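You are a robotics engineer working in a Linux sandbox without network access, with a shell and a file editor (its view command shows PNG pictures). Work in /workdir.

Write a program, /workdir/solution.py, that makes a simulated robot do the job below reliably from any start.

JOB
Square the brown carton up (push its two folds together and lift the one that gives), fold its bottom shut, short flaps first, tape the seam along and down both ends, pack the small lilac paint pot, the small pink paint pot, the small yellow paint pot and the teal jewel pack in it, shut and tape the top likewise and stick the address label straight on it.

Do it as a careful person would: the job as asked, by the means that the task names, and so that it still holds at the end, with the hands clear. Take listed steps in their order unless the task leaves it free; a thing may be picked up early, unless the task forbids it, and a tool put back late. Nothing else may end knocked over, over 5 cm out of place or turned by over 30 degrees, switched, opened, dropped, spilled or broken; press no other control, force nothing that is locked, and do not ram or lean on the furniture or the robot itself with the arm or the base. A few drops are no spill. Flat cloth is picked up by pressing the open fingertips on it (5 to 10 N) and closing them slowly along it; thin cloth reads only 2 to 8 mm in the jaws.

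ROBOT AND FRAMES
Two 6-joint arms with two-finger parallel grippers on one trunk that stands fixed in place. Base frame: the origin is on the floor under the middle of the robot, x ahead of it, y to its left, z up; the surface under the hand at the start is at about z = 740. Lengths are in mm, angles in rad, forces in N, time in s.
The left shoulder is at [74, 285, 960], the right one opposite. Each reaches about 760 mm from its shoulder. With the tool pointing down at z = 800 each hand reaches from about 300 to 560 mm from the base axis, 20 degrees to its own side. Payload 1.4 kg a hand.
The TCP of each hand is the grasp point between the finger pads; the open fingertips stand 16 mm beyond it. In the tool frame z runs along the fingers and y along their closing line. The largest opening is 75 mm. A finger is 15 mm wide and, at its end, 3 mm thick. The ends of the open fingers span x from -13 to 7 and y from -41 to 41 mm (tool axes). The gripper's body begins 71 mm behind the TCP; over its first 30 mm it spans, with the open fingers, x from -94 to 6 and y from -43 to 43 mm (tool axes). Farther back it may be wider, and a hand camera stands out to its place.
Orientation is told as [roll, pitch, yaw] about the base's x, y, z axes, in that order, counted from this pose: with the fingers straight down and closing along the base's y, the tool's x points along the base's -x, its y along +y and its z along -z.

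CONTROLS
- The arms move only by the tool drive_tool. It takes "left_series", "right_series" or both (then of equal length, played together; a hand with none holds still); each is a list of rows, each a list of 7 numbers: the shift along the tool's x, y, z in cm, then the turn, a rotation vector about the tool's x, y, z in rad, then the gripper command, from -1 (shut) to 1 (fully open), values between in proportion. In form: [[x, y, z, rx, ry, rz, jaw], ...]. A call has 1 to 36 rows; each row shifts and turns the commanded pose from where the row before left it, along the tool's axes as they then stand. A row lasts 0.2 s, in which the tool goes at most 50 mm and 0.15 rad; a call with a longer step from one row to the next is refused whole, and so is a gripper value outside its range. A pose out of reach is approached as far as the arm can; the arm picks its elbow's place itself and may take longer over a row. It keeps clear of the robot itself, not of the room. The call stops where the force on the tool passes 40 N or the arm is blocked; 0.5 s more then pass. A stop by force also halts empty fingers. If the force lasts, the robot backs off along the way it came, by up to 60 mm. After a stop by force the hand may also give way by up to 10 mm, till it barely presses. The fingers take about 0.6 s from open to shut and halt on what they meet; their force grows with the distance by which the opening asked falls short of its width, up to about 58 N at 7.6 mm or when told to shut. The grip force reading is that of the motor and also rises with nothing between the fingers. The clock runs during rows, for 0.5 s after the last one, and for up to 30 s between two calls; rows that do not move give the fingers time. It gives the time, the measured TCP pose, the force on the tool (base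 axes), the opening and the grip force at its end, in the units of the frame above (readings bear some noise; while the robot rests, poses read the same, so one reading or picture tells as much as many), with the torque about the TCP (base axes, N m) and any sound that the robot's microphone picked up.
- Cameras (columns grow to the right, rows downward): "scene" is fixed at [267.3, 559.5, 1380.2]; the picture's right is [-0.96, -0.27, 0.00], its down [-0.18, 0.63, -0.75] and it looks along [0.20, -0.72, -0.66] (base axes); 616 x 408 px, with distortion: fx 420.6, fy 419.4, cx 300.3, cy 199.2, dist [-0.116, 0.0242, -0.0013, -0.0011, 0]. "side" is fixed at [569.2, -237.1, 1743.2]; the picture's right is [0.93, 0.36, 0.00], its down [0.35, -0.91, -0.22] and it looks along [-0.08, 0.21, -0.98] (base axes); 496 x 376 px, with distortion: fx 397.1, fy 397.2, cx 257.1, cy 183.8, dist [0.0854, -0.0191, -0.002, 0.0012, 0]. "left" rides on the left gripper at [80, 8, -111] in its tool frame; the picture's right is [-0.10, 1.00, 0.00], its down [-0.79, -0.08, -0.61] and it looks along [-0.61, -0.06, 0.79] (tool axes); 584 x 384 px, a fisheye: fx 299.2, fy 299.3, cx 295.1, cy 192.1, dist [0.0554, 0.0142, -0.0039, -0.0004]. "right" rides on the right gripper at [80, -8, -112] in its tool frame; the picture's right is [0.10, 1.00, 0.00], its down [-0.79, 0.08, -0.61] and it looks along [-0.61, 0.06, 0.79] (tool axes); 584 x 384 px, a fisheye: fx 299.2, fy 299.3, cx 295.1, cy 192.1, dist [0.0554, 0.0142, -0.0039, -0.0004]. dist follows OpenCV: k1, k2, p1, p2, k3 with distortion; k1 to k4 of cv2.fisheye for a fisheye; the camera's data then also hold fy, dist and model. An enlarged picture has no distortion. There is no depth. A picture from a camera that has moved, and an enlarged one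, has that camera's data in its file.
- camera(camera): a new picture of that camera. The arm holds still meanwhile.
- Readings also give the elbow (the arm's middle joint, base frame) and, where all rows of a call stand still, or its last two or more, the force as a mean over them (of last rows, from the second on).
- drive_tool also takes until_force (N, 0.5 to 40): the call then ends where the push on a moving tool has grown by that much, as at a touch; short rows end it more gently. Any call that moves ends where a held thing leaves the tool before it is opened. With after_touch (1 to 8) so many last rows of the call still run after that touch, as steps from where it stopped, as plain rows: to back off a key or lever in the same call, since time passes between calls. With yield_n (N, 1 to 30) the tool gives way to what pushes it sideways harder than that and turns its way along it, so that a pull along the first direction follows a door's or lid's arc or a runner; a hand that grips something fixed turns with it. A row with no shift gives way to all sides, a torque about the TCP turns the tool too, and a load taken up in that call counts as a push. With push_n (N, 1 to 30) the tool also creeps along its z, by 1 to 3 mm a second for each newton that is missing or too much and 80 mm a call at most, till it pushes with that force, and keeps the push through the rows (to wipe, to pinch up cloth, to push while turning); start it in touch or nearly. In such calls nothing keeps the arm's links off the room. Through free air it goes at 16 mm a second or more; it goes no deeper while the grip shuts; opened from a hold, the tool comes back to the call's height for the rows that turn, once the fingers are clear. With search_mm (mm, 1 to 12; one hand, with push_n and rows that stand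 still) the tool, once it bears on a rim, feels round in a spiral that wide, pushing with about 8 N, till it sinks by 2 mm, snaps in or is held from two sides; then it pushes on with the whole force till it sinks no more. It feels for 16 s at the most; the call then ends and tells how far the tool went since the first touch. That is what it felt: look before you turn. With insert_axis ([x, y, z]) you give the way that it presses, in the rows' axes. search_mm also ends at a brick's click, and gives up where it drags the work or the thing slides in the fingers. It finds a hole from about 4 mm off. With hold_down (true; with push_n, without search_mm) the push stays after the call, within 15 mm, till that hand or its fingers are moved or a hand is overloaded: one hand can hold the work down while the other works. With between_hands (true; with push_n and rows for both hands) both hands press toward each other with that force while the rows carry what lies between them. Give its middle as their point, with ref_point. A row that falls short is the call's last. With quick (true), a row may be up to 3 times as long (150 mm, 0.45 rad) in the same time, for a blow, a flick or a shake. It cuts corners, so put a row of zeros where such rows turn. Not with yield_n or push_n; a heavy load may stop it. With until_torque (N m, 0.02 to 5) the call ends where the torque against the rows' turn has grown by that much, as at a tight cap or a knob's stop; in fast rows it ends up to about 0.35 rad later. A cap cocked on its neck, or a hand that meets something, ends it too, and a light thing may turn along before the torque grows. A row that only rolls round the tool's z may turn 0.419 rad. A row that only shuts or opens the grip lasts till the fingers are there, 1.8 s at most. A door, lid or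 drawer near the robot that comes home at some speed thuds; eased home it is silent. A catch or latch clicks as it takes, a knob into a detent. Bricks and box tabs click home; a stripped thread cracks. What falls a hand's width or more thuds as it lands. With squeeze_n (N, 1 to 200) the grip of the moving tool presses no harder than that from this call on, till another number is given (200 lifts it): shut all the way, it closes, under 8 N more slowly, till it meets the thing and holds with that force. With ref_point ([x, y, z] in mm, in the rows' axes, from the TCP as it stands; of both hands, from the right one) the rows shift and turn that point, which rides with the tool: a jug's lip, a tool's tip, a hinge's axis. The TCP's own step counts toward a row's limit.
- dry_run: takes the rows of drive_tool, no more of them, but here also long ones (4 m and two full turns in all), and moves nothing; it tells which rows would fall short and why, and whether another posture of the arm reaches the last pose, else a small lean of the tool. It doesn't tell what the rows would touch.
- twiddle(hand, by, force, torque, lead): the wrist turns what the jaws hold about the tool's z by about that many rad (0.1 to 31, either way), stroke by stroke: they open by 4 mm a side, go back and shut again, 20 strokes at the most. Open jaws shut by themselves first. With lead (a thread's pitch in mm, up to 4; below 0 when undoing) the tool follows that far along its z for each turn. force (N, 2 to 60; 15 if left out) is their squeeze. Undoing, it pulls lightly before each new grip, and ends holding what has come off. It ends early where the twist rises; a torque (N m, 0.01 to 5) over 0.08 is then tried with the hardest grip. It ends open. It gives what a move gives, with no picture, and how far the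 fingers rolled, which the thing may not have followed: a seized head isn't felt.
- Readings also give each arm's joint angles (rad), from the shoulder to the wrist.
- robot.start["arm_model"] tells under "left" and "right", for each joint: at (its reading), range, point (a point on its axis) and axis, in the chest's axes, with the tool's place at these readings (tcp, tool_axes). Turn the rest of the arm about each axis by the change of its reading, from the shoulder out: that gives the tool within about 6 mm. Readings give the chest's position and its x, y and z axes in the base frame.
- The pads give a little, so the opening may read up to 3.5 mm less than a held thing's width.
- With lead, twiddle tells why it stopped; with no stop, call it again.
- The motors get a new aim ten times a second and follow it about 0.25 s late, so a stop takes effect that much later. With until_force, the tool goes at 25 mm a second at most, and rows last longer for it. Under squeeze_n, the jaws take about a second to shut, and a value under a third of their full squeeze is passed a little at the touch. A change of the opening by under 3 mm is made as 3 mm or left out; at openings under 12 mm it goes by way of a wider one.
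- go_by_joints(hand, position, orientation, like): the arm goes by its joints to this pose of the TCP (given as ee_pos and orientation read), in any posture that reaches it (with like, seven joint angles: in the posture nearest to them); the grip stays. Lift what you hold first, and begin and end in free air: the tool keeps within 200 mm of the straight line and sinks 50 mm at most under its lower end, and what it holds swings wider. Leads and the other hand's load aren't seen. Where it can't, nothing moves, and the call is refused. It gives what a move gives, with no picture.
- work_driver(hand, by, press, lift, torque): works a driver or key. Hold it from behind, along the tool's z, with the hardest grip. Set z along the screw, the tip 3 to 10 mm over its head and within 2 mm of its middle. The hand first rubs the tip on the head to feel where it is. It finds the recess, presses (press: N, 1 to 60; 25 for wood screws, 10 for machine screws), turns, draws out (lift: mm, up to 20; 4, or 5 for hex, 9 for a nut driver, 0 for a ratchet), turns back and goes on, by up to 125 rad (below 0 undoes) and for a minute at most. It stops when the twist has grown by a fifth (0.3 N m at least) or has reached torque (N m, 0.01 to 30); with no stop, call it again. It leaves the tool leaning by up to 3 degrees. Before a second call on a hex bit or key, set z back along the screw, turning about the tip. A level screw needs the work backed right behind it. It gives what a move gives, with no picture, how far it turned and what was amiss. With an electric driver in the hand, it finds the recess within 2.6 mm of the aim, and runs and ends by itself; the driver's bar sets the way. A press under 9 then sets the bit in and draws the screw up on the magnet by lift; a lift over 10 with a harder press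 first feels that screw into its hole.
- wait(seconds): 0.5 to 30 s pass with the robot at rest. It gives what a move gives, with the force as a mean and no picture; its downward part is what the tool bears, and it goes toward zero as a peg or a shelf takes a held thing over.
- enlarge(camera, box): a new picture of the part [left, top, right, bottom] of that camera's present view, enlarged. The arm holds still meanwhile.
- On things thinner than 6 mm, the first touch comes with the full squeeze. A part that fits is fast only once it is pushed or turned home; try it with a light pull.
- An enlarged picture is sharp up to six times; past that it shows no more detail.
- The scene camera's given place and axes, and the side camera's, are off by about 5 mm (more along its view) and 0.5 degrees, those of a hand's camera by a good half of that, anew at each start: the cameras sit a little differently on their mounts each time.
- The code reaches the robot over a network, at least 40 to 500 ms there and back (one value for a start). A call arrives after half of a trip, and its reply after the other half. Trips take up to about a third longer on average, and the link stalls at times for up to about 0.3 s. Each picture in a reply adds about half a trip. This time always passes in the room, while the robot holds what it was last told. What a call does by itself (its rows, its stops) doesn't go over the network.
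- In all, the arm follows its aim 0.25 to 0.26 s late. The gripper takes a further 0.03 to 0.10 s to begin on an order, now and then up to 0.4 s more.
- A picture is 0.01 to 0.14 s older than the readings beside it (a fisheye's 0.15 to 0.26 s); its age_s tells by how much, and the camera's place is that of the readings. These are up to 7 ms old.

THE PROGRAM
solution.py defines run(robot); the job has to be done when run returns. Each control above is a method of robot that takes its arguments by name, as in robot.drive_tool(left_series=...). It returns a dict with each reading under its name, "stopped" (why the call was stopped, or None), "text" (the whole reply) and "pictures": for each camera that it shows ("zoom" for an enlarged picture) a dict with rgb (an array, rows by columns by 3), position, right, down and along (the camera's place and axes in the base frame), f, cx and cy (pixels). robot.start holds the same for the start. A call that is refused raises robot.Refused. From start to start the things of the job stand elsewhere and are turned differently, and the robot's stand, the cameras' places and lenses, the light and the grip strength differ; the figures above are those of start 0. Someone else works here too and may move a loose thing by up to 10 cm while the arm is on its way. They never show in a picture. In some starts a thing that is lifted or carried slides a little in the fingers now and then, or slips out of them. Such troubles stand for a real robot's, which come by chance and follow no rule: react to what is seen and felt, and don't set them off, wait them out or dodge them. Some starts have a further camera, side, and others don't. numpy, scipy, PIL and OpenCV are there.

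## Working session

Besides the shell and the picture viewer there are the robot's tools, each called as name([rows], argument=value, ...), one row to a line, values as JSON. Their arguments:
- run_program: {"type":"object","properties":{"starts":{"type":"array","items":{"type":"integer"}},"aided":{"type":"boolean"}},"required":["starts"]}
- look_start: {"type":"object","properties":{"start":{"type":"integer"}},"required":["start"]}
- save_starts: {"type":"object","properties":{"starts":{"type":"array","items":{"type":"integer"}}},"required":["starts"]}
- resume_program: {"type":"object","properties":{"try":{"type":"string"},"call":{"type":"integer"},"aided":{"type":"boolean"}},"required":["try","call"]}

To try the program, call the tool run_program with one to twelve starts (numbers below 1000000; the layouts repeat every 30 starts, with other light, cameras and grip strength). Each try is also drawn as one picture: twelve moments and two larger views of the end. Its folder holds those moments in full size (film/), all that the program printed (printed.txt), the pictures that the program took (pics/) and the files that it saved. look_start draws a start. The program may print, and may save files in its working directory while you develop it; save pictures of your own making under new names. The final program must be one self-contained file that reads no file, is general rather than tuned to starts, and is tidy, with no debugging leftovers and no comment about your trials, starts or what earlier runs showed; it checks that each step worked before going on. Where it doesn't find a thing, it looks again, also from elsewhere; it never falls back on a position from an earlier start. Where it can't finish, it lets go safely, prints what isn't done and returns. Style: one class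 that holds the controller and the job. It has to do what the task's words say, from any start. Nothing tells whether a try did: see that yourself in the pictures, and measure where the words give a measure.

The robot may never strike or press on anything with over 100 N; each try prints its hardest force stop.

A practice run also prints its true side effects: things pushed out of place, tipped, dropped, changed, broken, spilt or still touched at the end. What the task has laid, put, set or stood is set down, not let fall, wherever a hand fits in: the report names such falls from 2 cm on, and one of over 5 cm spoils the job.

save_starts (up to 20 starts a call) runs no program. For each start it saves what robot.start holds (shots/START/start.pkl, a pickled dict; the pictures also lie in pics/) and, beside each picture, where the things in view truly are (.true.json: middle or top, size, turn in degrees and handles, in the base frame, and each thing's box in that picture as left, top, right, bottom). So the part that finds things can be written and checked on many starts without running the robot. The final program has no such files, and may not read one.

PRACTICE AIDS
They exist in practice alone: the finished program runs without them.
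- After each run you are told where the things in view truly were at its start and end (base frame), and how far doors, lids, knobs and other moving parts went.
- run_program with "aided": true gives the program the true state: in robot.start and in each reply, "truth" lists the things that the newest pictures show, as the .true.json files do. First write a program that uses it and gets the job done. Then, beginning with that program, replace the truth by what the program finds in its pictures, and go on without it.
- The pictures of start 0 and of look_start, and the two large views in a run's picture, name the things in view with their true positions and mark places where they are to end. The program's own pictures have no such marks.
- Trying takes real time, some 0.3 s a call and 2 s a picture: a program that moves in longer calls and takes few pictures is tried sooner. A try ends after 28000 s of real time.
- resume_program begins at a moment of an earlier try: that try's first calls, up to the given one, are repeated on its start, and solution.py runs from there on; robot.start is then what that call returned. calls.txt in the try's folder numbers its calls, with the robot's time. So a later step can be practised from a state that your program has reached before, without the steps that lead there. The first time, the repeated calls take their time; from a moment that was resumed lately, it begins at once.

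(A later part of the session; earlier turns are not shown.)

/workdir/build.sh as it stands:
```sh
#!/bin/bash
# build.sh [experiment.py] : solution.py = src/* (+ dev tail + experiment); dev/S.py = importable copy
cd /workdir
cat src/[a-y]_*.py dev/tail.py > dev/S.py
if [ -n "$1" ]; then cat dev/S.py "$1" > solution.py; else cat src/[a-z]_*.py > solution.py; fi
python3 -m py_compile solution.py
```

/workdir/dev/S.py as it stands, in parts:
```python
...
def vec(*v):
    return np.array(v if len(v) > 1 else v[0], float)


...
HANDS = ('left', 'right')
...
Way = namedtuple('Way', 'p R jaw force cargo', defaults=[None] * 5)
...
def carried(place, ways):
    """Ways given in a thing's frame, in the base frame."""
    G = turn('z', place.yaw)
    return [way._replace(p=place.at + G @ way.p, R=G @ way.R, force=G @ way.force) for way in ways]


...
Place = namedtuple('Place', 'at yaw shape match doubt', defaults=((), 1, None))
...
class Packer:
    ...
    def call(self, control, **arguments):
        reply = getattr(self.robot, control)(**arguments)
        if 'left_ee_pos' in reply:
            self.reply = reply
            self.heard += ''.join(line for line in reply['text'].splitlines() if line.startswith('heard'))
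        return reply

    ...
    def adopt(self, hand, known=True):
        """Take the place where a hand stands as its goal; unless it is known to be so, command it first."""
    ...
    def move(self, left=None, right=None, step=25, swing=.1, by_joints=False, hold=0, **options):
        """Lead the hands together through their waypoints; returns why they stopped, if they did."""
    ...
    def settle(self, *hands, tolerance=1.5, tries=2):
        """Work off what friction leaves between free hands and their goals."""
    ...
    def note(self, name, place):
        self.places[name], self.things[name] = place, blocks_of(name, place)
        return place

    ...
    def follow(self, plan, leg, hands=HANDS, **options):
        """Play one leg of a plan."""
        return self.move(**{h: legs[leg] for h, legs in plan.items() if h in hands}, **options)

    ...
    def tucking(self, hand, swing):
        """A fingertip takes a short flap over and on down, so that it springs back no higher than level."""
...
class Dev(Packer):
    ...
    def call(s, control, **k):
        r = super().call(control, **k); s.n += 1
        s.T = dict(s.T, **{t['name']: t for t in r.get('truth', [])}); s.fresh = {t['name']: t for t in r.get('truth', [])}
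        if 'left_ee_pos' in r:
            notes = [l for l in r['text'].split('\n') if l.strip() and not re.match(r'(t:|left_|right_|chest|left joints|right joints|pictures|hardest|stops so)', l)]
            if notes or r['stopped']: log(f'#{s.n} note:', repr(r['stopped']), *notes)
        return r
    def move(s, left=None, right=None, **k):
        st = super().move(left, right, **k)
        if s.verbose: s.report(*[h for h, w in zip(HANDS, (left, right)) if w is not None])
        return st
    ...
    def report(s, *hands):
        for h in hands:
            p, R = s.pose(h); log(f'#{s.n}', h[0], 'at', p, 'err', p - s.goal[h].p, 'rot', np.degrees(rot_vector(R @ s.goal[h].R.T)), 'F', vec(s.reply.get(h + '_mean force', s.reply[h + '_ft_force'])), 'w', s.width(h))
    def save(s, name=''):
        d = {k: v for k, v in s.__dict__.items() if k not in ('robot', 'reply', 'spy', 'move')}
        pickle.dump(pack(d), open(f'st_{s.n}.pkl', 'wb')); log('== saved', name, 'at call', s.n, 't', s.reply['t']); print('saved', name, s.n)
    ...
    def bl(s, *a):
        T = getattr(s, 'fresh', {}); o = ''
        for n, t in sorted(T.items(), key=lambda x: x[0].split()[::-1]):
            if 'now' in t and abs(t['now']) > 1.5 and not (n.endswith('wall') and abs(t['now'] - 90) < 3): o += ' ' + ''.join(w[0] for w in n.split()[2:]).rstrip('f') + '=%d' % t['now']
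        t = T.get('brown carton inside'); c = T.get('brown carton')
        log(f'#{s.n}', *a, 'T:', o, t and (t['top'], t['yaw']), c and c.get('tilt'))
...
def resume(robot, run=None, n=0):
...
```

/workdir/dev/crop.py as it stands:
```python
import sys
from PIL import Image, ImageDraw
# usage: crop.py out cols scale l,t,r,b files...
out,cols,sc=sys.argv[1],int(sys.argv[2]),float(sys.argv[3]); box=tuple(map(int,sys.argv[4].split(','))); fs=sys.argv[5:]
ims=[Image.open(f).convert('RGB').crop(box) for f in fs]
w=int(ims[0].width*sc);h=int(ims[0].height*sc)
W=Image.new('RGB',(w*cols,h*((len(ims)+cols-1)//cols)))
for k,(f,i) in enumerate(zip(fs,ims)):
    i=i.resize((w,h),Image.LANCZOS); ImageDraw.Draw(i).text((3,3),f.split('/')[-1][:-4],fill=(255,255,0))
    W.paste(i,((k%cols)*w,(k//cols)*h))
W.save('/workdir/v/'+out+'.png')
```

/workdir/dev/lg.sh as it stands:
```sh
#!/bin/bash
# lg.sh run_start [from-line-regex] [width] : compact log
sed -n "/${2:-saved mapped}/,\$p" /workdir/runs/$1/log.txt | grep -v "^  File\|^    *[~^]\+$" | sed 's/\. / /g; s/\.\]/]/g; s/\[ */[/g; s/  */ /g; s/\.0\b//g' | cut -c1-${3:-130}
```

run_program(starts=[24,5,7,4], aided=true)

```text
start 24: the program ran to its end; ended at 342 s after 182 calls; force stops 0; side effects: none; picture: runs/072_start24/film.png
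truly, at the start (base frame, mm): brown carton middle [411.0, 33.0, 742.0], turned -72.0 degrees; small lilac paint pot middle [312.0, -321.0, 759.0], turned 157.0 degrees; brown carton inside top [368.0, 19.0, 818.0], turned -72.0 degrees; small pink paint pot middle [469.0, -315.0, 759.0], turned -79.0 degrees; small yellow paint pot middle [297.0, -185.0, 759.0], turned -104.0 degrees; teal jewel pack middle [377.0, -411.0, 753.0], turned 26.0 degrees; address label middle [601.0, -312.0, 815.0], turned -96.0 degrees; brown carton left bottom flap middle [319.0, 39.0, 748.0], turned to 0.0 degrees (shut 90.0, open 0.0); brown carton front bottom flap middle [326.0, 5.0, 742.0], turned to 0.0 degrees (shut 90.0, open 0.0); brown carton left wall middle [400.0, 66.0, 748.0], turned to 2.0 degrees (shut 90.0, open 0.0); brown carton back bottom flap middle [374.0, -138.0, 751.0], turned to 0.0 degrees (shut 90.0, open 0.0); brown carton right bottom flap middle [388.0, -170.0, 744.0], turned to -0.0 degrees (shut 90.0, open 0.0); brown carton back wall middle [458.0, -110.0, 751.0], turned to 178.0 degrees (shut 90.0, open 0.0); brown carton left top flap middle [480.0, 93.0, 748.0], turned to 0.0 degrees (shut 90.0, open 0.0); brown carton front top flap middle [495.0, 61.0, 742.0], turned to 0.0 degrees (shut 90.0, open 0.0); label feeder middle [627.0, -314.0, 777.0], turned -96.0 degrees
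truly, at the end (base frame, mm): brown carton middle [351.0, -51.0, 866.0], turned 3.0 degrees; small lilac paint pot middle [312.0, -321.0, 759.0], turned 157.0 degrees; brown carton inside top [347.0, 26.0, 911.0], turned 3.0 degrees; small pink paint pot middle [469.0, -315.0, 759.0], turned -79.0 degrees; small yellow paint pot middle [297.0, -185.0, 759.0], turned -104.0 degrees; teal jewel pack middle [377.0, -411.0, 753.0], turned 26.0 degrees; address label middle [601.0, -312.0, 815.0], turned -96.0 degrees; brown carton front bottom flap middle [351.0, -50.0, 955.0], turned to 1.4 degrees (shut 90.0, open 0.0); brown carton left bottom flap middle [293.0, -1.0, 951.0], turned to -0.7 degrees (shut 90.0, open 0.0); brown carton back bottom flap middle [458.0, 58.0, 955.0], turned to 0.3 degrees (shut 90.0, open 0.0); brown carton left wall middle [293.0, -1.0, 866.0], turned to 41.4 degrees (shut 90.0, open 0.0); brown carton right bottom flap middle [515.0, 8.0, 951.0], turned to 0.7 degrees (shut 90.0, open 0.0); brown carton back wall middle [458.0, 58.0, 866.0], turned to 138.6 degrees (shut 90.0, open 0.0); brown carton front top flap middle [351.0, -51.0, 778.0], turned to -0.5 degrees (shut 90.0, open 0.0); brown carton left top flap middle [293.0, -1.0, 782.0], turned to 0.7 degrees (shut 90.0, open 0.0); brown carton right wall middle [515.0, 8.0, 866.0], turned to 41.4 degrees (shut 90.0, open 0.0)
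truly, parts that move: brown carton left bottom flap turns from 90 (shut) to 0 (open) degrees: 0 at the start, -1.1 to 0 on the way, -0.7 at the end; brown carton front bottom flap turns from 90 (shut) to 0 (open) degrees: 0 at the start, 0 to 1.4 on the way, 1.4 at the end; brown carton left wall turns from 90 (shut) to 0 (open) degrees: 2 at the start, 2 to 135 on the way, 41.4 at the end; brown carton back bottom flap turns from 90 (shut) to 0 (open) degrees: 0 at the start, -0.4 to 0.3 on the way, 0.3 at the end; brown carton right bottom flap turns from 90 (shut) to 0 (open) degrees: -0 at the start, -0 to 0.7 on the way, 0.7 at the end; brown carton back wall turns from 90 (shut) to 0 (open) degrees: 178 at the start, 45 to 178 on the way, 138.6 at the end; brown carton left top flap turns from 90 (shut) to 0 (open) degrees: 0 at the start, 0 to 8.2 on the way, 0.7 at the end; brown carton front top flap turns from 90 (shut) to 0 (open) degrees: 0 at the start, -0.7 to 0.6 on the way, -0.5 at the end
saved mapped 30
saved erect 128
FAILED shorts1 Trouble('the carton is not to be seen')

start 5: the program ran to its end; ended at 822 s after 406 calls; force stops 0; side effects: class carton front bottom is still touched; class gun is still touched; picture: runs/072_start5/film.png
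truly, at the start (base frame, mm): brown carton middle [497.0, 46.0, 742.0], turned -98.0 degrees; small lilac paint pot middle [520.0, -411.0, 759.0], turned -120.0 degrees; brown carton inside top [453.0, 53.0, 818.0], turned -98.0 degrees; small pink paint pot middle [468.0, -244.0, 759.0], turned -13.0 degrees; small yellow paint pot middle [339.0, -269.0, 759.0], turned -89.0 degrees; teal jewel pack middle [257.0, -114.0, 753.0], turned 6.0 degrees; address label middle [554.0, -297.0, 815.0], turned -83.0 degrees; brown carton front bottom flap middle [409.0, 59.0, 742.0], turned to 0.0 degrees (shut 90.0, open 0.0); brown carton left bottom flap middle [418.0, 93.0, 748.0], turned to 0.0 degrees (shut 90.0, open 0.0); brown carton back bottom flap middle [387.0, -89.0, 751.0], turned to 0.0 degrees (shut 90.0, open 0.0); brown carton left wall middle [502.0, 81.0, 748.0], turned to 2.0 degrees (shut 90.0, open 0.0); brown carton back wall middle [475.0, -102.0, 751.0], turned to 178.0 degrees (shut 90.0, open 0.0); label feeder middle [580.0, -294.0, 777.0], turned -83.0 degrees; brown carton back top flap middle [563.0, -115.0, 751.0], turned to 0.0 degrees (shut 90.0, open 0.0); brown carton left top flap middle [586.0, 69.0, 748.0], turned to 0.0 degrees (shut 90.0, open 0.0); brown carton front top flap middle [585.0, 34.0, 742.0], turned to 0.0 degrees (shut 90.0, open 0.0)
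truly, at the end (base frame, mm): brown carton middle [378.0, 63.0, 866.0], turned -162.0 degrees; small lilac paint pot middle [520.0, -411.0, 759.0], turned -120.0 degrees; brown carton inside top [402.0, -10.0, 911.0], turned -162.0 degrees; small pink paint pot middle [418.0, -424.0, 759.0], turned -38.0 degrees; small yellow paint pot middle [355.0, -342.0, 759.0], turned -103.0 degrees; teal jewel pack middle [254.0, -400.0, 753.0], turned -4.0 degrees; address label middle [554.0, -297.0, 815.0], turned -83.0 degrees; brown carton right bottom flap middle [332.0, -33.0, 908.0], turned to 97.9 degrees (shut 90.0, open 0.0); brown carton back bottom flap middle [416.0, -46.0, 917.0], turned to 90.7 degrees (shut 90.0, open 0.0); brown carton front bottom flap middle [390.0, 26.0, 917.0], turned to 90.7 degrees (shut 90.0, open 0.0); red tape gun middle [467.0, 13.0, 1078.0], turned -171.0 degrees; brown carton right wall middle [297.0, -45.0, 866.0], turned to 90.6 degrees (shut 90.0, open 0.0); brown carton back wall middle [428.0, -83.0, 866.0], turned to 89.4 degrees (shut 90.0, open 0.0); brown carton left bottom flap middle [473.0, 13.0, 909.0], turned to 95.5 degrees (shut 90.0, open 0.0); brown carton right top flap middle [297.0, -45.0, 782.0], turned to -0.0 degrees (shut 90.0, open 0.0); brown carton left wall middle [509.0, 25.0, 866.0], turned to 90.6 degrees (shut 90.0, open 0.0)
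truly, parts that move: brown carton front bottom flap turns from 90 (shut) to 0 (open) degrees: 0 at the start, -1.5 to 90.8 on the way, 90.7 at the end; brown carton left bottom flap turns from 90 (shut) to 0 (open) degrees: 0 at the start, 0 to 158.8 on the way, 95.5 at the end; brown carton back bottom flap turns from 90 (shut) to 0 (open) degrees: 0 at the start, -1.5 to 90.7 on the way, 90.7 at the end; brown carton left wall turns from 90 (shut) to 0 (open) degrees: 2 at the start, 2 to 135 on the way, 90.6 at the end; brown carton back wall turns from 90 (shut) to 0 (open) degrees: 178 at the start, 45 to 178 on the way, 89.4 at the end; brown carton back top flap turns from 90 (shut) to 0 (open) degrees: 0 at the start, -1.6 to 7.9 on the way, 2 at the end; brown carton left top flap turns from 90 (shut) to 0 (open) degrees: 0 at the start, 0 to 9.1 on the way, 0.9 at the end; brown carton front top flap turns from 90 (shut) to 0 (open) degrees: 0 at the start, -3.9 to 1.4 on the way, 0.1 at the end
saved mapped 30
saved erect 210
saved shorts1 290
saved longs1 334
FAILED tape1 Trouble("a pose is out of the left arm's reach")

start 7: the program ran to its end; ended at 518 s after 277 calls; force stops 1, the hardest at 40 N; side effects: class gun is still touched; picture: runs/072_start7/film.png
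truly, at the start (base frame, mm): brown carton middle [493.0, 55.0, 742.0], turned -90.0 degrees; small lilac paint pot middle [399.0, -348.0, 759.0], turned 105.0 degrees; brown carton inside top [448.0, 55.0, 818.0], turned -90.0 degrees; small pink paint pot middle [651.0, -298.0, 759.0], turned -106.0 degrees; small yellow paint pot middle [521.0, -483.0, 759.0], turned -19.0 degrees; teal jewel pack middle [347.0, -464.0, 753.0], turned 157.0 degrees; address label middle [510.0, -283.0, 815.0], turned -84.0 degrees; brown carton front bottom flap middle [404.0, 55.0, 742.0], turned to 0.0 degrees (shut 90.0, open 0.0); brown carton back bottom flap middle [404.0, -95.0, 751.0], turned to 0.0 degrees (shut 90.0, open 0.0); brown carton left bottom flap middle [408.0, 90.0, 748.0], turned to 0.0 degrees (shut 90.0, open 0.0); brown carton left wall middle [493.0, 90.0, 748.0], turned to 2.0 degrees (shut 90.0, open 0.0); brown carton back wall middle [493.0, -95.0, 751.0], turned to 178.0 degrees (shut 90.0, open 0.0); label feeder middle [536.0, -280.0, 777.0], turned -84.0 degrees; brown carton left top flap middle [578.0, 90.0, 748.0], turned to 0.0 degrees (shut 90.0, open 0.0); brown carton front top flap middle [582.0, 55.0, 742.0], turned to 0.0 degrees (shut 90.0, open 0.0); brown carton back top flap middle [582.0, -95.0, 751.0], turned to 0.0 degrees (shut 90.0, open 0.0)
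truly, at the end (base frame, mm): brown carton middle [383.0, 67.0, 866.0], turned -163.0 degrees; small lilac paint pot middle [399.0, -348.0, 759.0], turned 105.0 degrees; brown carton inside top [405.0, -7.0, 911.0], turned -163.0 degrees; small pink paint pot middle [651.0, -298.0, 759.0], turned -106.0 degrees; small yellow paint pot middle [521.0, -483.0, 759.0], turned -19.0 degrees; teal jewel pack middle [347.0, -464.0, 753.0], turned 157.0 degrees; address label middle [510.0, -283.0, 815.0], turned -84.0 degrees; red tape gun middle [204.0, -64.0, 1124.0], turned 138.0 degrees; brown carton right bottom flap middle [334.0, -27.0, 910.0], turned to 94.8 degrees (shut 90.0, open 0.0); brown carton back bottom flap middle [419.0, -53.0, 943.0], turned to 48.3 degrees (shut 90.0, open 0.0); brown carton front bottom flap middle [391.0, 39.0, 941.0], turned to 51.0 degrees (shut 90.0, open 0.0); brown carton right wall middle [298.0, -39.0, 866.0], turned to 90.2 degrees (shut 90.0, open 0.0); brown carton back wall middle [427.0, -80.0, 866.0], turned to 89.8 degrees (shut 90.0, open 0.0); brown carton left bottom flap middle [476.0, 14.0, 910.0], turned to 95.3 degrees (shut 90.0, open 0.0); brown carton right top flap middle [298.0, -38.0, 782.0], turned to 0.0 degrees (shut 90.0, open 0.0); label feeder middle [536.0, -280.0, 777.0], turned -84.0 degrees
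truly, parts that move: brown carton front bottom flap turns from 90 (shut) to 0 (open) degrees: 0 at the start, 0 to 90.7 on the way, 51 at the end; brown carton back bottom flap turns from 90 (shut) to 0 (open) degrees: 0 at the start, -1.1 to 86.9 on the way, 48.3 at the end; brown carton left bottom flap turns from 90 (shut) to 0 (open) degrees: 0 at the start, 0 to 168.5 on the way, 95.3 at the end; brown carton left wall turns from 90 (shut) to 0 (open) degrees: 2 at the start, 2 to 135 on the way, 90.2 at the end; brown carton back wall turns from 90 (shut) to 0 (open) degrees: 178 at the start, 45 to 178 on the way, 89.8 at the end; brown carton left top flap turns from 90 (shut) to 0 (open) degrees: 0 at the start, 0 to 0 on the way, 0 at the end; brown carton front top flap turns from 90 (shut) to 0 (open) degrees: 0 at the start, -5.1 to 1.4 on the way, -1.3 at the end; brown carton back top flap turns from 90 (shut) to 0 (open) degrees: 0 at the start, 0 to 7.6 on the way, 1.5 at the end
saved mapped 30
saved erect 128
saved shorts1 164
saved longs1 234
FAILED tape1 Trouble('the left hand cannot get at the carton')

start 4: the program ran to its end; ended at 550 s after 344 calls; force stops 0; side effects: class gun is still touched; picture: runs/072_start4/film.png
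truly, at the start (base frame, mm): brown carton middle [438.0, 133.0, 742.0], turned -25.0 degrees; small lilac paint pot middle [756.0, -102.0, 759.0], turned -118.0 degrees; brown carton inside top [419.0, 93.0, 818.0], turned -25.0 degrees; small pink paint pot middle [520.0, -124.0, 759.0], turned -40.0 degrees; small yellow paint pot middle [607.0, -240.0, 759.0], turned 138.0 degrees; teal jewel pack middle [704.0, -155.0, 753.0], turned 127.0 degrees; address label middle [768.0, 24.0, 815.0], turned -61.0 degrees; brown carton left bottom flap middle [370.0, 71.0, 748.0], turned to 0.0 degrees (shut 90.0, open 0.0); brown carton front bottom flap middle [400.0, 53.0, 742.0], turned to 0.0 degrees (shut 90.0, open 0.0); brown carton left wall middle [406.0, 148.0, 748.0], turned to 2.0 degrees (shut 90.0, open 0.0); brown carton left top flap middle [442.0, 225.0, 748.0], turned to 0.0 degrees (shut 90.0, open 0.0); brown carton front top flap middle [476.0, 213.0, 742.0], turned to 0.0 degrees (shut 90.0, open 0.0); brown carton back bottom flap middle [535.0, -11.0, 751.0], turned to 0.0 degrees (shut 90.0, open 0.0); brown carton back wall middle [573.0, 69.0, 751.0], turned to 178.0 degrees (shut 90.0, open 0.0); brown carton right bottom flap middle [569.0, -23.0, 744.0], turned to -0.0 degrees (shut 90.0, open 0.0); brown carton back top flap middle [611.0, 150.0, 751.0], turned to 0.0 degrees (shut 90.0, open 0.0)
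truly, at the end (base frame, mm): brown carton middle [377.0, 140.0, 866.0], turned -155.0 degrees; small lilac paint pot middle [756.0, -102.0, 759.0], turned -118.0 degrees; small pink paint pot middle [540.0, -198.0, 759.0], turned -49.0 degrees; small yellow paint pot middle [607.0, -240.0, 759.0], turned 138.0 degrees; teal jewel pack middle [704.0, -155.0, 753.0], turned 127.0 degrees; address label middle [768.0, 24.0, 815.0], turned -61.0 degrees; red tape gun middle [220.0, -22.0, 1132.0], turned -52.0 degrees; brown carton right bottom flap middle [340.0, 36.0, 911.0], turned to 93.6 degrees (shut 90.0, open 0.0); brown carton back bottom flap middle [424.0, 23.0, 943.0], turned to 47.4 degrees (shut 90.0, open 0.0); brown carton front bottom flap middle [390.0, 113.0, 942.0], turned to 50.1 degrees (shut 90.0, open 0.0); brown carton right wall middle [305.0, 22.0, 866.0], turned to 87.4 degrees (shut 90.0, open 0.0); brown carton back wall middle [436.0, -3.0, 866.0], turned to 92.6 degrees (shut 90.0, open 0.0); brown carton left bottom flap middle [473.0, 101.0, 912.0], turned to 91.1 degrees (shut 90.0, open 0.0); brown carton right top flap middle [305.0, 22.0, 782.0], turned to -0.0 degrees (shut 90.0, open 0.0); brown carton left wall middle [508.0, 115.0, 866.0], turned to 87.4 degrees (shut 90.0, open 0.0)
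truly, parts that move: brown carton left bottom flap turns from 90 (shut) to 0 (open) degrees: 0 at the start, -0.1 to 161.8 on the way, 91.1 at the end; brown carton front bottom flap turns from 90 (shut) to 0 (open) degrees: 0 at the start, -1.5 to 90.4 on the way, 50.1 at the end; brown carton left wall turns from 90 (shut) to 0 (open) degrees: 2 at the start, 2 to 135 on the way, 87.4 at the end; brown carton left top flap turns from 90 (shut) to 0 (open) degrees: 0 at the start, 0 to 8.8 on the way, 0.7 at the end; brown carton front top flap turns from 90 (shut) to 0 (open) degrees: 0 at the start, -4.9 to 0.9 on the way, -0.5 at the end; brown carton back bottom flap turns from 90 (shut) to 0 (open) degrees: 0 at the start, -1.4 to 86.2 on the way, 47.4 at the end; brown carton back wall turns from 90 (shut) to 0 (open) degrees: 178 at the start, 45 to 178 on the way, 92.6 at the end; brown carton right bottom flap turns from 90 (shut) to 0 (open) degrees: -0 at the start, -0.1 to 166.5 on the way, 93.6 at the end
saved mapped 30
saved erect 177
saved shorts1 213
saved longs1 283
FAILED tape1 Trouble('the left hand cannot get at the carton')
```

```bash
cd /workdir; dev/lg.sh 072_start24 "saved erect" 120 | head -40; echo; dev/lg.sh 072_start5 "saved longs1" 170 | head -50
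```

```text
== saved erect at call 128 t 272
#128 t272 > fold_shorts
#128 t272 >> choose_station carton (400 20 90°) 0 70
 station (400 20 90°) 14
#128 t272 >> bring (400 20 90°)
#134 saw carton (478 76 103°) [917 92 -1 -4 -1 -2] m0.82 err [-3.4 2.7] -0.2°
#134 T: ([481, 73, 911], -77) 90
#135 leg 1 l err [-4 -1 -0] F [-0 1 2] w0 r err [-4 -0 1] F [1 0 2] w0 
#136 T: ([481, 73, 911], -77) 90
#138 leg 2 l err [1 1 -2] F [-1 6 2] w0 r err [2 -0 1] F [-0 -6 2] w0 
#139 T: ([481, 74, 911], -77) 90
#140 leg 3 l err [-10 1 -7] F [4 5 -2] w0 r err [1 -1 1] F [4 -4 -2] w0 
#141 T: bw=97 lw=82 rw=82 ([397, 30, 913], -87) 90
#142 leg 4 l err [0 -2 1] F [-4 -1 1] w0 r err [-1 -1 -1] F [3 2 -4] w0 
#143 T: bw=97 lw=82 rw=82 ([397, 28, 911], -86) 90
#147 saw carton (398 18 94°) [917 95 4 -9 0 -0] m0.75 err [1 -9.8] -0.4°
#147 T: bw=97 lw=82 rw=82 ([397, 28, 911], -86) 90
#147 t293 >> choose_station carton (400 20 90°) 0 110
 station (398 18 94°) 14
#153 saw carton (395 21 95°) [917 97 -1 -3 1 0] m0.82 err [-2.1 -7.3] 0.6°
#153 T: bw=97 lw=82 rw=82 ([397, 28, 911], -86) 90
#154 leg 1 l err [-2 -1 -2] F [5 2 2] w0 r err [-0 -0 -3] F [3 -1 2] w0 
#155 T: bw=97 lw=82 rw=82 ([397, 28, 911], -86) 90
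#157 leg 2 l err [-15 32 -8] F [-4 3 -0] w0 r err [-6 -35 -10] F [-4 -3 -1] w0 
#158 T: bw=163 lw=16 rw=16 ([316, 66, 915], 5) 87
#159 leg 3 l err [1 -1 -3] F [-1 -1 -2] w0 r err [3 -0 1] F [-5 0 -3] w0 
#160 T: bw=138 lw=41 rw=41 ([347, 26, 911], 3) 90
 try: f(); s.depth = 0; s.save(name)
 try: r = f(s, *a, **k)
 self.locate('carton')
 raise Trouble(f'the {name} is not to be seen')
<run_path>.Trouble: the carton is not to be seen


== saved longs1 at call 334 t 687.9
#334 t688 > tape
#334 t688 >> choose_station carton (400 20 25°) 0 70
 station (406 15 21°) 14
#334 t688 >> fetch_gun
#334 t688 >>> choose_station tape gun (408 464 70°) 0 70
 station (408 464 70°) 14
#334 t688 >>> swing_gun (408 464 70°)
#334 t688 >>>> grasp_gun
#340 saw tape gun (630 298 7°) m0.68 err [4.4 8.5] 1.2°
#341 leg 1 l err [-5 2 -1] F [1 1 2] w55 
#342 T: fb=51 lb=91 rb=97 ([404, 11, 911], -159) 90
#345 leg 2 l err [-3 -0 4] F [-1 1 5] w55 
#346 T: fb=51 lb=91 ([404, 11, 911], -159) 90
#351 t719 >>>> lay_gun (408 464 70°)
#359 saw tape gun (423 467 67°) m0.51 err [13.2 4.9] -1.8°
#359 t727 >>> choose_station tape gun (408 464 70°) 0 110
 station (423 467 67°) 13
#359 t727 >>> grasp_gun
#363 saw tape gun (411 466 70°) m0.64 err [2.1 4.2] 0.6°
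#367 saw tape gun (412 466 70°) m0.70 err [2.4 4.2] 0.6°
#368 leg 1 l err [-8 0 -2] F [1 1 2] w55 
#369 T: fb=51 lb=91 rb=97 ([404, 11, 911], -159) 90
#372 leg 2 l err [-5 1 -2] F [-0 -0 2] w55 
#373 T: fb=51 lb=91 rb=97 ([404, 11, 911], -159) 90
#376 t756 >> tape_seam
#380 grip [-199.2 33.8 758.4] turned [0 -1.9 -0.3] centre err [2.1 -0.1 -1.3]
#384 saw carton (405 15 21°) [917 90 49 91 51 90] m0.96 err [1.4 4 ] 0.1°
#384 T: bb=48 fb=51 lb=91 rb=97 ([404, 11, 911], -159) 90
#385 leg 1 r err [-8 -0 -1] F [-0 0 2] w0 
#386 T: bb=48 fb=51 lb=91 rb=97 ([404, 11, 911], -159) 90
#388 leg 2 r err [-7 1 1] F [-2 -0 21] w0 
#389 T: bb=88 fb=90 lb=95 rb=97 ([402, -12, 911], -162) 90
#397 note: None heard: rip
#399 note: None heard: rip, rip
#399 leg 5 l err [0 -2 -2] F [-4 0 5] w22 
#400 T: bb=90 fb=90 lb=95 rb=97 ([403, -12, 911], -162) 90
#401 leg 3 r err [1 -1 -1] F [4 1 -2] w0 
#402 T: bb=90 fb=90 lb=95 rb=97 ([404, -15, 911], -162) 90
#403 note: None heard: rip, rip, rip
#403 leg 6 l err [-0 -2 -1] F [-4 0 6] w22 
#404 T: bb=90 fb=90 lb=95 rb=97 ([403, -12, 911], -162) 90
#405 leg 4 r err [-6 -2 -0] F [1 -1 17] w0 
#406 T: bb=90 fb=90 lb=95 rb=97 ([402, -10, 911], -162) 90
 self.round_edge(plan['left'][7], -1)
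 self.move(left=ways, step=6, hold=2)
 st = super().move(left, right, **k)
 raise Trouble(f'a pose is out of the {h} arm\'s reach')
<run_path>.Trouble: a pose is out of the left arm's reach
```

```bash
cd /workdir && dev/lg.sh 072_start7 "saved longs1" 220 | head -36; echo; dev/lg.sh 072_start4 "saved longs1" 170 | head -36
```

```text
== saved longs1 at call 234 t 454.2
#234 t454 > tape
#234 t454 >> choose_station carton (400 4 25°) 0 70
 station (398 -2 17°) 13
#234 t454 >> fetch_gun
#234 t454 >>> choose_station tape gun (408 465 70°) 0 70
 station (408 415 70°) 14
#234 t454 >>> swing_gun (408 415 70°)
#234 t454 >>>> grasp_gun
#240 saw tape gun (684 242 8°) m0.69 err [-8.2 5 ] 0.3°
#241 leg 1 l err [-2 3 -3] F [0 -1 2] w55 
#242 T: fb=51 lb=95 ([405, -7, 911], -163) 90
#245 leg 2 l err [-5 0 -2] F [-1 1 2] w55 
#246 T: fb=51 lb=95 ([405, -7, 911], -163) 90
#251 t480 >>>> lay_gun (408 415 70°)
#259 saw tape gun (414 422 71°) m0.94 err [-3.3 8 ] 0.5°
#259 t487 >>> choose_station tape gun (408 465 70°) 0 110
 station (414 422 71°) 13
#259 t487 >>> grasp_gun
#263 saw tape gun (409 417 70°) m0.70 err [-8.5 3 ] 0.2°
#264 leg 1 l err [-10 5 -1] F [1 1 1] w55 
#265 T: fb=51 lb=95 rb=94 ([405, -7, 911], -163) 90
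#268 leg 2 l err [-10 3 -2] F [-0 -1 2] w55 
#269 T: fb=51 lb=95 rb=94 ([405, -7, 911], -163) 90
#272 t506 >> tape_seam
#277 grip [-196.2 33.6 760.2] turned [0 -3.7 -0.6] centre err [-2.8 -1 3.7]
 if self.tape_seam():
 try: r = f(s, *a, **k)
 plan, place = self.approach('carton', self.taping()), self.places['carton']
 raise Trouble(f'the {h} hand cannot get at the {name}')
<run_path>.Trouble: the left hand cannot get at the carton


== saved longs1 at call 283 t 474.7
#283 t475 > tape
#283 t475 >> choose_station carton (400 20 25°) 0 70
 station (400 70 25°) 14
#283 t475 >> bring (400 70 25°)
#289 saw carton (406 62 21°) [917 92 45 83 49 90] m0.84
#289 T: bb=47 fb=50 lb=91 rb=93 None 90
#290 leg 1 l err [-5 -1 -3] F [-3 1 2] w0 r err [-5 -1 1] F [0 0 2] w0 
#291 T: bb=47 fb=50 lb=91 rb=93 None 90
#293 leg 2 l err [5 0 3] F [-6 6 1] w0 r err [5 -4 0] F [0 -7 3] w0 
#294 T: bb=47 fb=50 lb=91 rb=93 None 90
#295 leg 3 l err [1 -0 -1] F [1 5 -2] w0 r err [5 -3 1] F [-2 -7 1] w0 
#296 T: bb=47 fb=50 lb=91 rb=93 ([411, 69, 911], -155) 90
#297 leg 4 l err [2 -0 -0] F [3 -2 -2] w0 r err [-2 -3 -3] F [-5 -1 0] w0 
#298 T: bb=47 fb=50 lb=91 rb=93 ([410, 70, 911], -155) 90
#302 saw carton (405 69 24°) [917 92 45 82 45 90] m0.82
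#302 T: bb=47 fb=50 lb=91 rb=93 None 90
#302 t493 >> choose_station carton (400 20 25°) 0 110
 station (405 69 24°) 14
#302 t493 >> fetch_gun
#302 t493 >>> choose_station tape gun (360 528 85°) 0 70
 station (360 528 85°) 14
#302 t493 >>> swing_gun (360 528 85°)
#302 t493 >>>> grasp_gun
#307 saw tape gun (389 469 57°) m0.81 err [-2.2 0.7] -0°
#308 leg 1 l err [-8 -3 -1] F [1 0 1] w55 
#309 T: fb=50 lb=91 rb=93 None 90
#312 leg 2 l err [-7 -2 -1] F [0 -1 3] w55 
#313 T: fb=50 rb=93 None 90
#318 t515 >>>> lay_gun (360 528 85°)
#326 saw tape gun (364 531 85°) m0.84 err [3.1 0.7] 0.1°
#326 t523 >>> choose_station tape gun (360 528 85°) 0 110
 station (364 531 85°) 14
#326 t523 >>> grasp_gun
#330 saw tape gun (363 530 84°) m0.80 err [1.8 -0.3] -0.5°
#331 leg 1 l err [-7 -4 -1] F [-0 0 1] w55 
```

```bash
cd /workdir && ls runs/072_start24/pics | grep png | sed -n '/^15[0-9]/p' | tr '\n' ' '; python3 dev/crop.py a 3 1.6 190,90,450,290 runs/072_start24/pics/15[58]_scene.png runs/072_start24/pics/160_scene.png; grep -n "^15[4-9]" runs/072_start24/calls.txt | cut -c1-200
```

```text
152_scene.png 154_scene.png 156_scene.png 157_scene.png 158_side.png 159_left.png 154:154 302.0 s drive_tool
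155:155 302.1 s camera
156:156 303.1 s drive_tool
157:157 310.6 s drive_tool
158:158 310.6 s camera
159:159 315.3 s drive_toolTraceback (most recent call last):
  File "/workdir/dev/crop.py", line 5, in <module>
    ims=[Image.open(f).convert('RGB').crop(box) for f in fs]
         ~~~~~~~~~~^^^
    fp = builtins.open(filename, "rb")
FileNotFoundError: [Errno 2] No such file or directory: 'runs/072_start24/pics/15[58]_scene.png'
```

View /workdir/v/a.png

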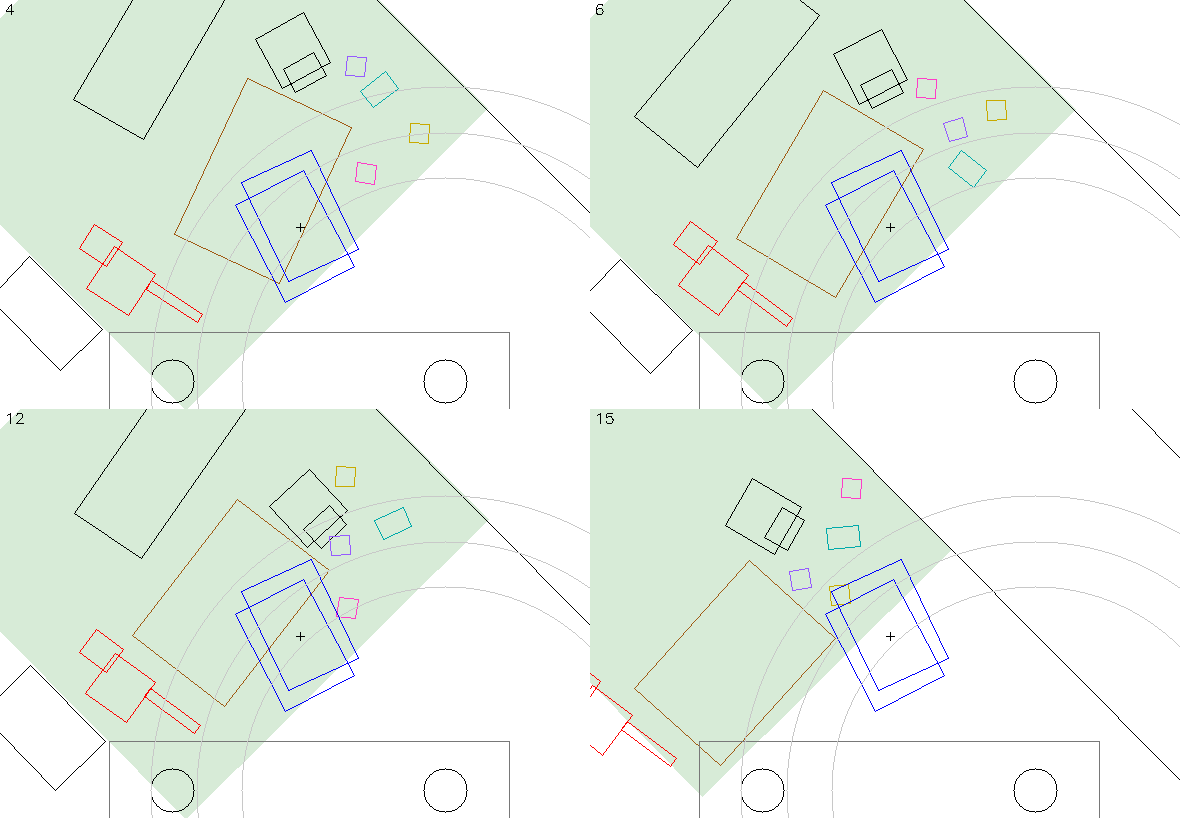

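```bash
cd /workdir && ls runs/072_start24/pics | grep "png" | tail -42 | head -16 | tr '\n' ' '; ls runs/072_start24/views | tail -30 | head -12| tr '\n' ' '; P=runs/072_start24/pics; python3 dev/crop.py b 3 1.6 190,90,450,290 $P/152_scene.png $P/154_scene.png $P/156_scene.png
```

```text
131_scene.png 133_scene.png 135_scene.png 138_scene.png 139_side.png 140_left.png 141_right.png 144_scene.png 145_side.png 146_left.png 147_right.png 149_scene.png 152_scene.png 154_scene.png 156_scene.png 157_scene.png 127_left.pkl 128_right.pkl 131_scene.pkl 132_side.pkl 133_left.pkl 134_right.pkl 144_scene.pkl 145_side.pkl 146_left.pkl 147_right.pkl 150_scene.pkl 151_side.pkl 
```

View /workdir/v/b.png

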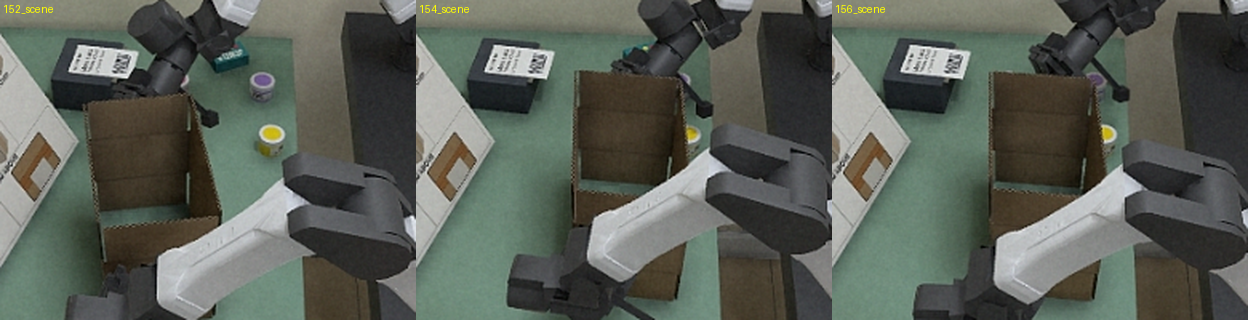

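```bash
cd /workdir && ls runs/072_start24/pics | grep "png" | tail -27 | tr '\n' ' '; ls runs/072_start24/film; cat dev/crop.py
```

```text
157_scene.png 158_side.png 159_left.png 160_right.png 163_scene.png 164_side.png 165_left.png 166_right.png 168_scene.png 171_scene.png 173_scene.png 174_scene.png 175_side.png 176_left.png 177_right.png 180_scene.png 181_side.png 182_left.png 183_right.png 186_scene.png 187_side.png 188_left.png 189_right.png 192_scene.png 193_side.png 194_left.png 195_right.png 00_0s.png
01_45s.png
02_95s.png
03_111s.png
04_132s.png
05_160s.png
06_240s.png
07_272s.png
08_293s.png
09_311s.png
10_327s.png
11_342s.png
import sys
from PIL import Image, ImageDraw
# usage: crop.py out cols scale l,t,r,b files...
out,cols,sc=sys.argv[1],int(sys.argv[2]),float(sys.argv[3]); box=tuple(map(int,sys.argv[4].split(','))); fs=sys.argv[5:]
ims=[Image.open(f).convert('RGB').crop(box) for f in fs]
w=int(ims[0].width*sc);h=int(ims[0].height*sc)
W=Image.new('RGB',(w*cols,h*((len(ims)+cols-1)//cols)))
for k,(f,i) in enumerate(zip(fs,ims)):
    i=i.resize((w,h),Image.LANCZOS); ImageDraw.Draw(i).text((3,3),f.split('/')[-1][:-4],fill=(255,255,0))
    W.paste(i,((k%cols)*w,(k//cols)*h))
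W.save('/workdir/v/'+out+'.png')
```

```bash
cd /workdir && P=runs/072_start24/pics; python3 - <<'E'
from PIL import Image
P='/workdir/runs/072_start24/pics/'
ims=[Image.open(P+'168_scene.png').crop((190,90,450,290)).resize((390,300)),Image.open(P+'171_scene.png').crop((190,90,450,290)).resize((390,300)),Image.open(P+'164_side.png').crop((100,60,330,290)).resize((300,300)),
Image.open(P+'165_left.png').resize((456,300)),Image.open(P+'166_right.png').resize((456,300))]
W=Image.new('RGB',(1080,600)); x=0
for i in ims[:3]: W.paste(i,(x,0)); x+=i.width
W.paste(ims[3],(0,300)); W.paste(ims[4],(460,300)); W.save('/workdir/v/b.png')
E
```

```text
(no output)
```

View /workdir/v/b.png

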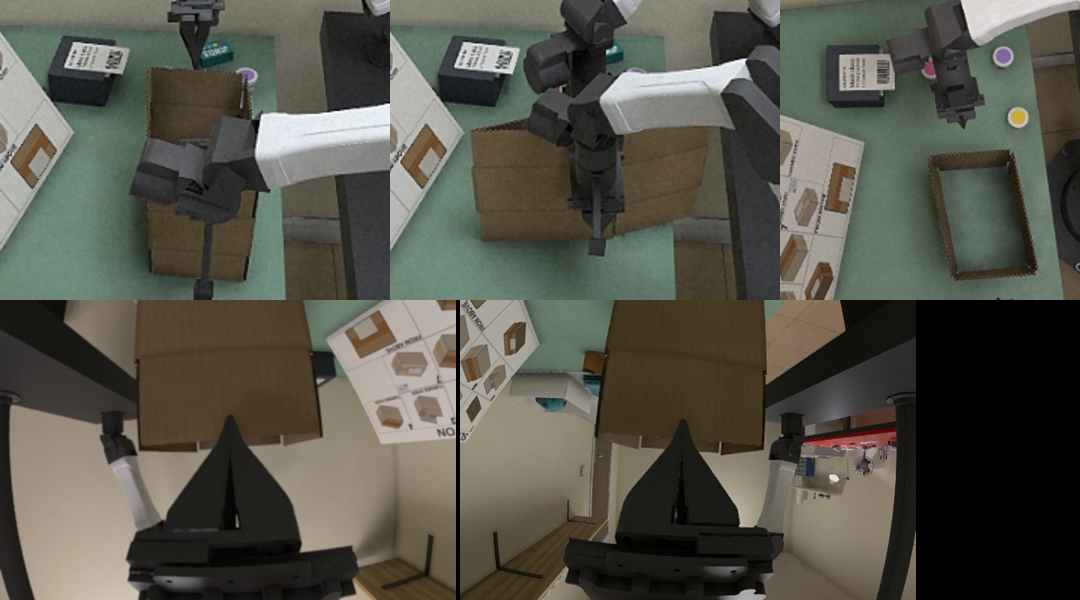

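```bash
cd /workdir && for n in 5 7 4; do sed -n '/saved erect/,/saved shorts1/p' runs/072_start$n/log.txt | grep "T:" | sed 's/\.0//g; s/ None//; s/ 90$//' | awk '{$1="";print}' | uniq | tail -7 | tr '\n' '|'; echo; done; cat > x/e4.py <<'E'

def run(robot):
    s=resume(robot,'072_start24',128); s.depth=0
    for h in HANDS: s.goal[h]=s.goal[h]._replace(jaw=0); s.adopt(h,False)
    s.note('carton',Place(vec(395,21,0),95,(917,97,0,0,0,0)))
    task = {h: (s.tucking, [(0,)]) for h in HANDS}
    plan={h:[carried(s.places['carton'],l) for l in s.tucking(h,0)] for h in HANDS}
    s.follow(plan,1,step=15); s.settle(*HANDS,tries=1)
    a={h:plan[h][1][0] for h in HANDS}; legs={h:[a[h]]+plan[h][2] for h in HANDS}
    for k in range(3):
        for f in (.5,1):
            w={h:Way(legs[h][k].p*(1-f)+legs[h][k+1].p*f,legs[h][k+1].R,0,legs[h][k].force*(1-f)+legs[h][k+1].force*f) for h in HANDS}
            s.move(**w,step=8,hold=1); s.call('camera',camera='side'); s.report(*HANDS); s.bl()
E
./build.sh x/e4.py
```

```text
 T: bw=67 lw=112 rw=112 ([345, -19, 911], -119)| T: bw=81 lw=98 rw=98 ([352, 3, 911], -115)| T: rb=1 bw=74 lw=105 rw=105 ([301, 10, 912], -136)| T: bw=76 lw=103 rw=103 ([338, -10, 911], -113)| T: bw=81 lw=98 rw=98 ([339, -1, 911], -112)| T: lb=158 rb=169 ([345, 9, 911], -113)| T: lb=91 rb=98 ([344, 7, 911], -114)|
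 T: ([489, 68, 911], -86)| T: ([489, 69, 911], -86)| T: ([408, 0, 911], -91)| T: lb=168 rb=167 ([407, 3, 911], -91)| T: lb=95 rb=94 ([407, 3, 911], -91)|
 T: ([494, 157, 911], -68)| T: ([494, 160, 911], -68)| T: bw=93 lw=86 rw=86 ([428, 47, 913], -89)| T: bw=93 lw=86 rw=86 ([428, 49, 911], -89)| T: lb=161 rb=166 ([427, 45, 911], -89)| T: lb=91 rb=93 ([427, 45, 911], -89)|
```

resume_program(try="072_start24", call=155, aided=true)

```text
start 24: the program ran to its end; ended at 313 s after 16 calls; force stops 0; side effects: class carton left bottom is still touched; class carton right bottom is still touched; picture: runs/073_start24/film.png
truly, at the start (base frame, mm): brown carton middle [411.0, 33.0, 742.0], turned -72.0 degrees; small lilac paint pot middle [312.0, -321.0, 759.0], turned 157.0 degrees; brown carton inside top [368.0, 19.0, 818.0], turned -72.0 degrees; small pink paint pot middle [469.0, -315.0, 759.0], turned -79.0 degrees; small yellow paint pot middle [297.0, -185.0, 759.0], turned -104.0 degrees; teal jewel pack middle [377.0, -411.0, 753.0], turned 26.0 degrees; address label middle [601.0, -312.0, 815.0], turned -96.0 degrees; brown carton left bottom flap middle [319.0, 39.0, 748.0], turned to 0.0 degrees (shut 90.0, open 0.0); brown carton front bottom flap middle [326.0, 5.0, 742.0], turned to 0.0 degrees (shut 90.0, open 0.0); brown carton left wall middle [400.0, 66.0, 748.0], turned to 2.0 degrees (shut 90.0, open 0.0); brown carton back bottom flap middle [374.0, -138.0, 751.0], turned to 0.0 degrees (shut 90.0, open 0.0); brown carton right bottom flap middle [388.0, -170.0, 744.0], turned to -0.0 degrees (shut 90.0, open 0.0); brown carton back wall middle [458.0, -110.0, 751.0], turned to 178.0 degrees (shut 90.0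, open 0.0); brown carton left top flap middle [480.0, 93.0, 748.0], turned to 0.0 degrees (shut 90.0, open 0.0); brown carton front top flap middle [495.0, 61.0, 742.0], turned to 0.0 degrees (shut 90.0, open 0.0); label feeder middle [627.0, -314.0, 777.0], turned -96.0 degrees
truly, at the end (base frame, mm): brown carton middle [321.0, 21.0, 866.0], turned -86.0 degrees; small lilac paint pot middle [312.0, -321.0, 759.0], turned 157.0 degrees; brown carton inside top [398.0, 27.0, 911.0], turned -86.0 degrees; small pink paint pot middle [469.0, -315.0, 759.0], turned -79.0 degrees; small yellow paint pot middle [297.0, -185.0, 759.0], turned -104.0 degrees; teal jewel pack middle [377.0, -411.0, 753.0], turned 26.0 degrees; address label middle [601.0, -312.0, 815.0], turned -96.0 degrees; brown carton left bottom flap middle [389.0, 103.0, 940.0], turned to 45.4 degrees (shut 90.0, open 0.0); brown carton right bottom flap middle [407.0, -66.0, 940.0], turned to 44.7 degrees (shut 90.0, open 0.0); brown carton left wall middle [390.0, 130.0, 866.0], turned to 83.4 degrees (shut 90.0, open 0.0); brown carton right wall middle [407.0, -93.0, 866.0], turned to 83.4 degrees (shut 90.0, open 0.0); brown carton front bottom flap middle [319.0, 21.0, 955.0], turned to -3.4 degrees (shut 90.0, open 0.0); brown carton back bottom flap middle [477.0, 16.0, 955.0], turned to -3.2 degrees (shut 90.0, open 0.0); brown carton back wall middle [475.0, 16.0, 866.0], turned to 96.6 degrees (shut 90.0, open 0.0); brown carton left top flap middle [390.0, 130.0, 782.0], turned to 0.8 degrees (shut 90.0, open 0.0); brown carton right top flap middle [406.0, -93.0, 782.0], turned to 0.1 degrees (shut 90.0, open 0.0)
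truly, parts that move: brown carton left bottom flap turns from 90 (shut) to 0 (open) degrees: 0 at the start, -1.1 to 45.4 on the way, 45.4 at the end; brown carton front bottom flap turns from 90 (shut) to 0 (open) degrees: 0 at the start, -3.4 to 0.8 on the way, -3.4 at the end; brown carton left wall turns from 90 (shut) to 0 (open) degrees: 2 at the start, 2 to 135 on the way, 83.4 at the end; brown carton back bottom flap turns from 90 (shut) to 0 (open) degrees: 0 at the start, -3.2 to 0.3 on the way, -3.2 at the end; brown carton right bottom flap turns from 90 (shut) to 0 (open) degrees: -0 at the start, -0 to 44.7 on the way, 44.7 at the end; brown carton back wall turns from 90 (shut) to 0 (open) degrees: 178 at the start, 45 to 178 on the way, 96.6 at the end; brown carton left top flap turns from 90 (shut) to 0 (open) degrees: 0 at the start, 0 to 8.2 on the way, 0.8 at the end; brown carton front top flap turns from 90 (shut) to 0 (open) degrees: 0 at the start, 0 to 0.6 on the way, 0.4 at the end
```

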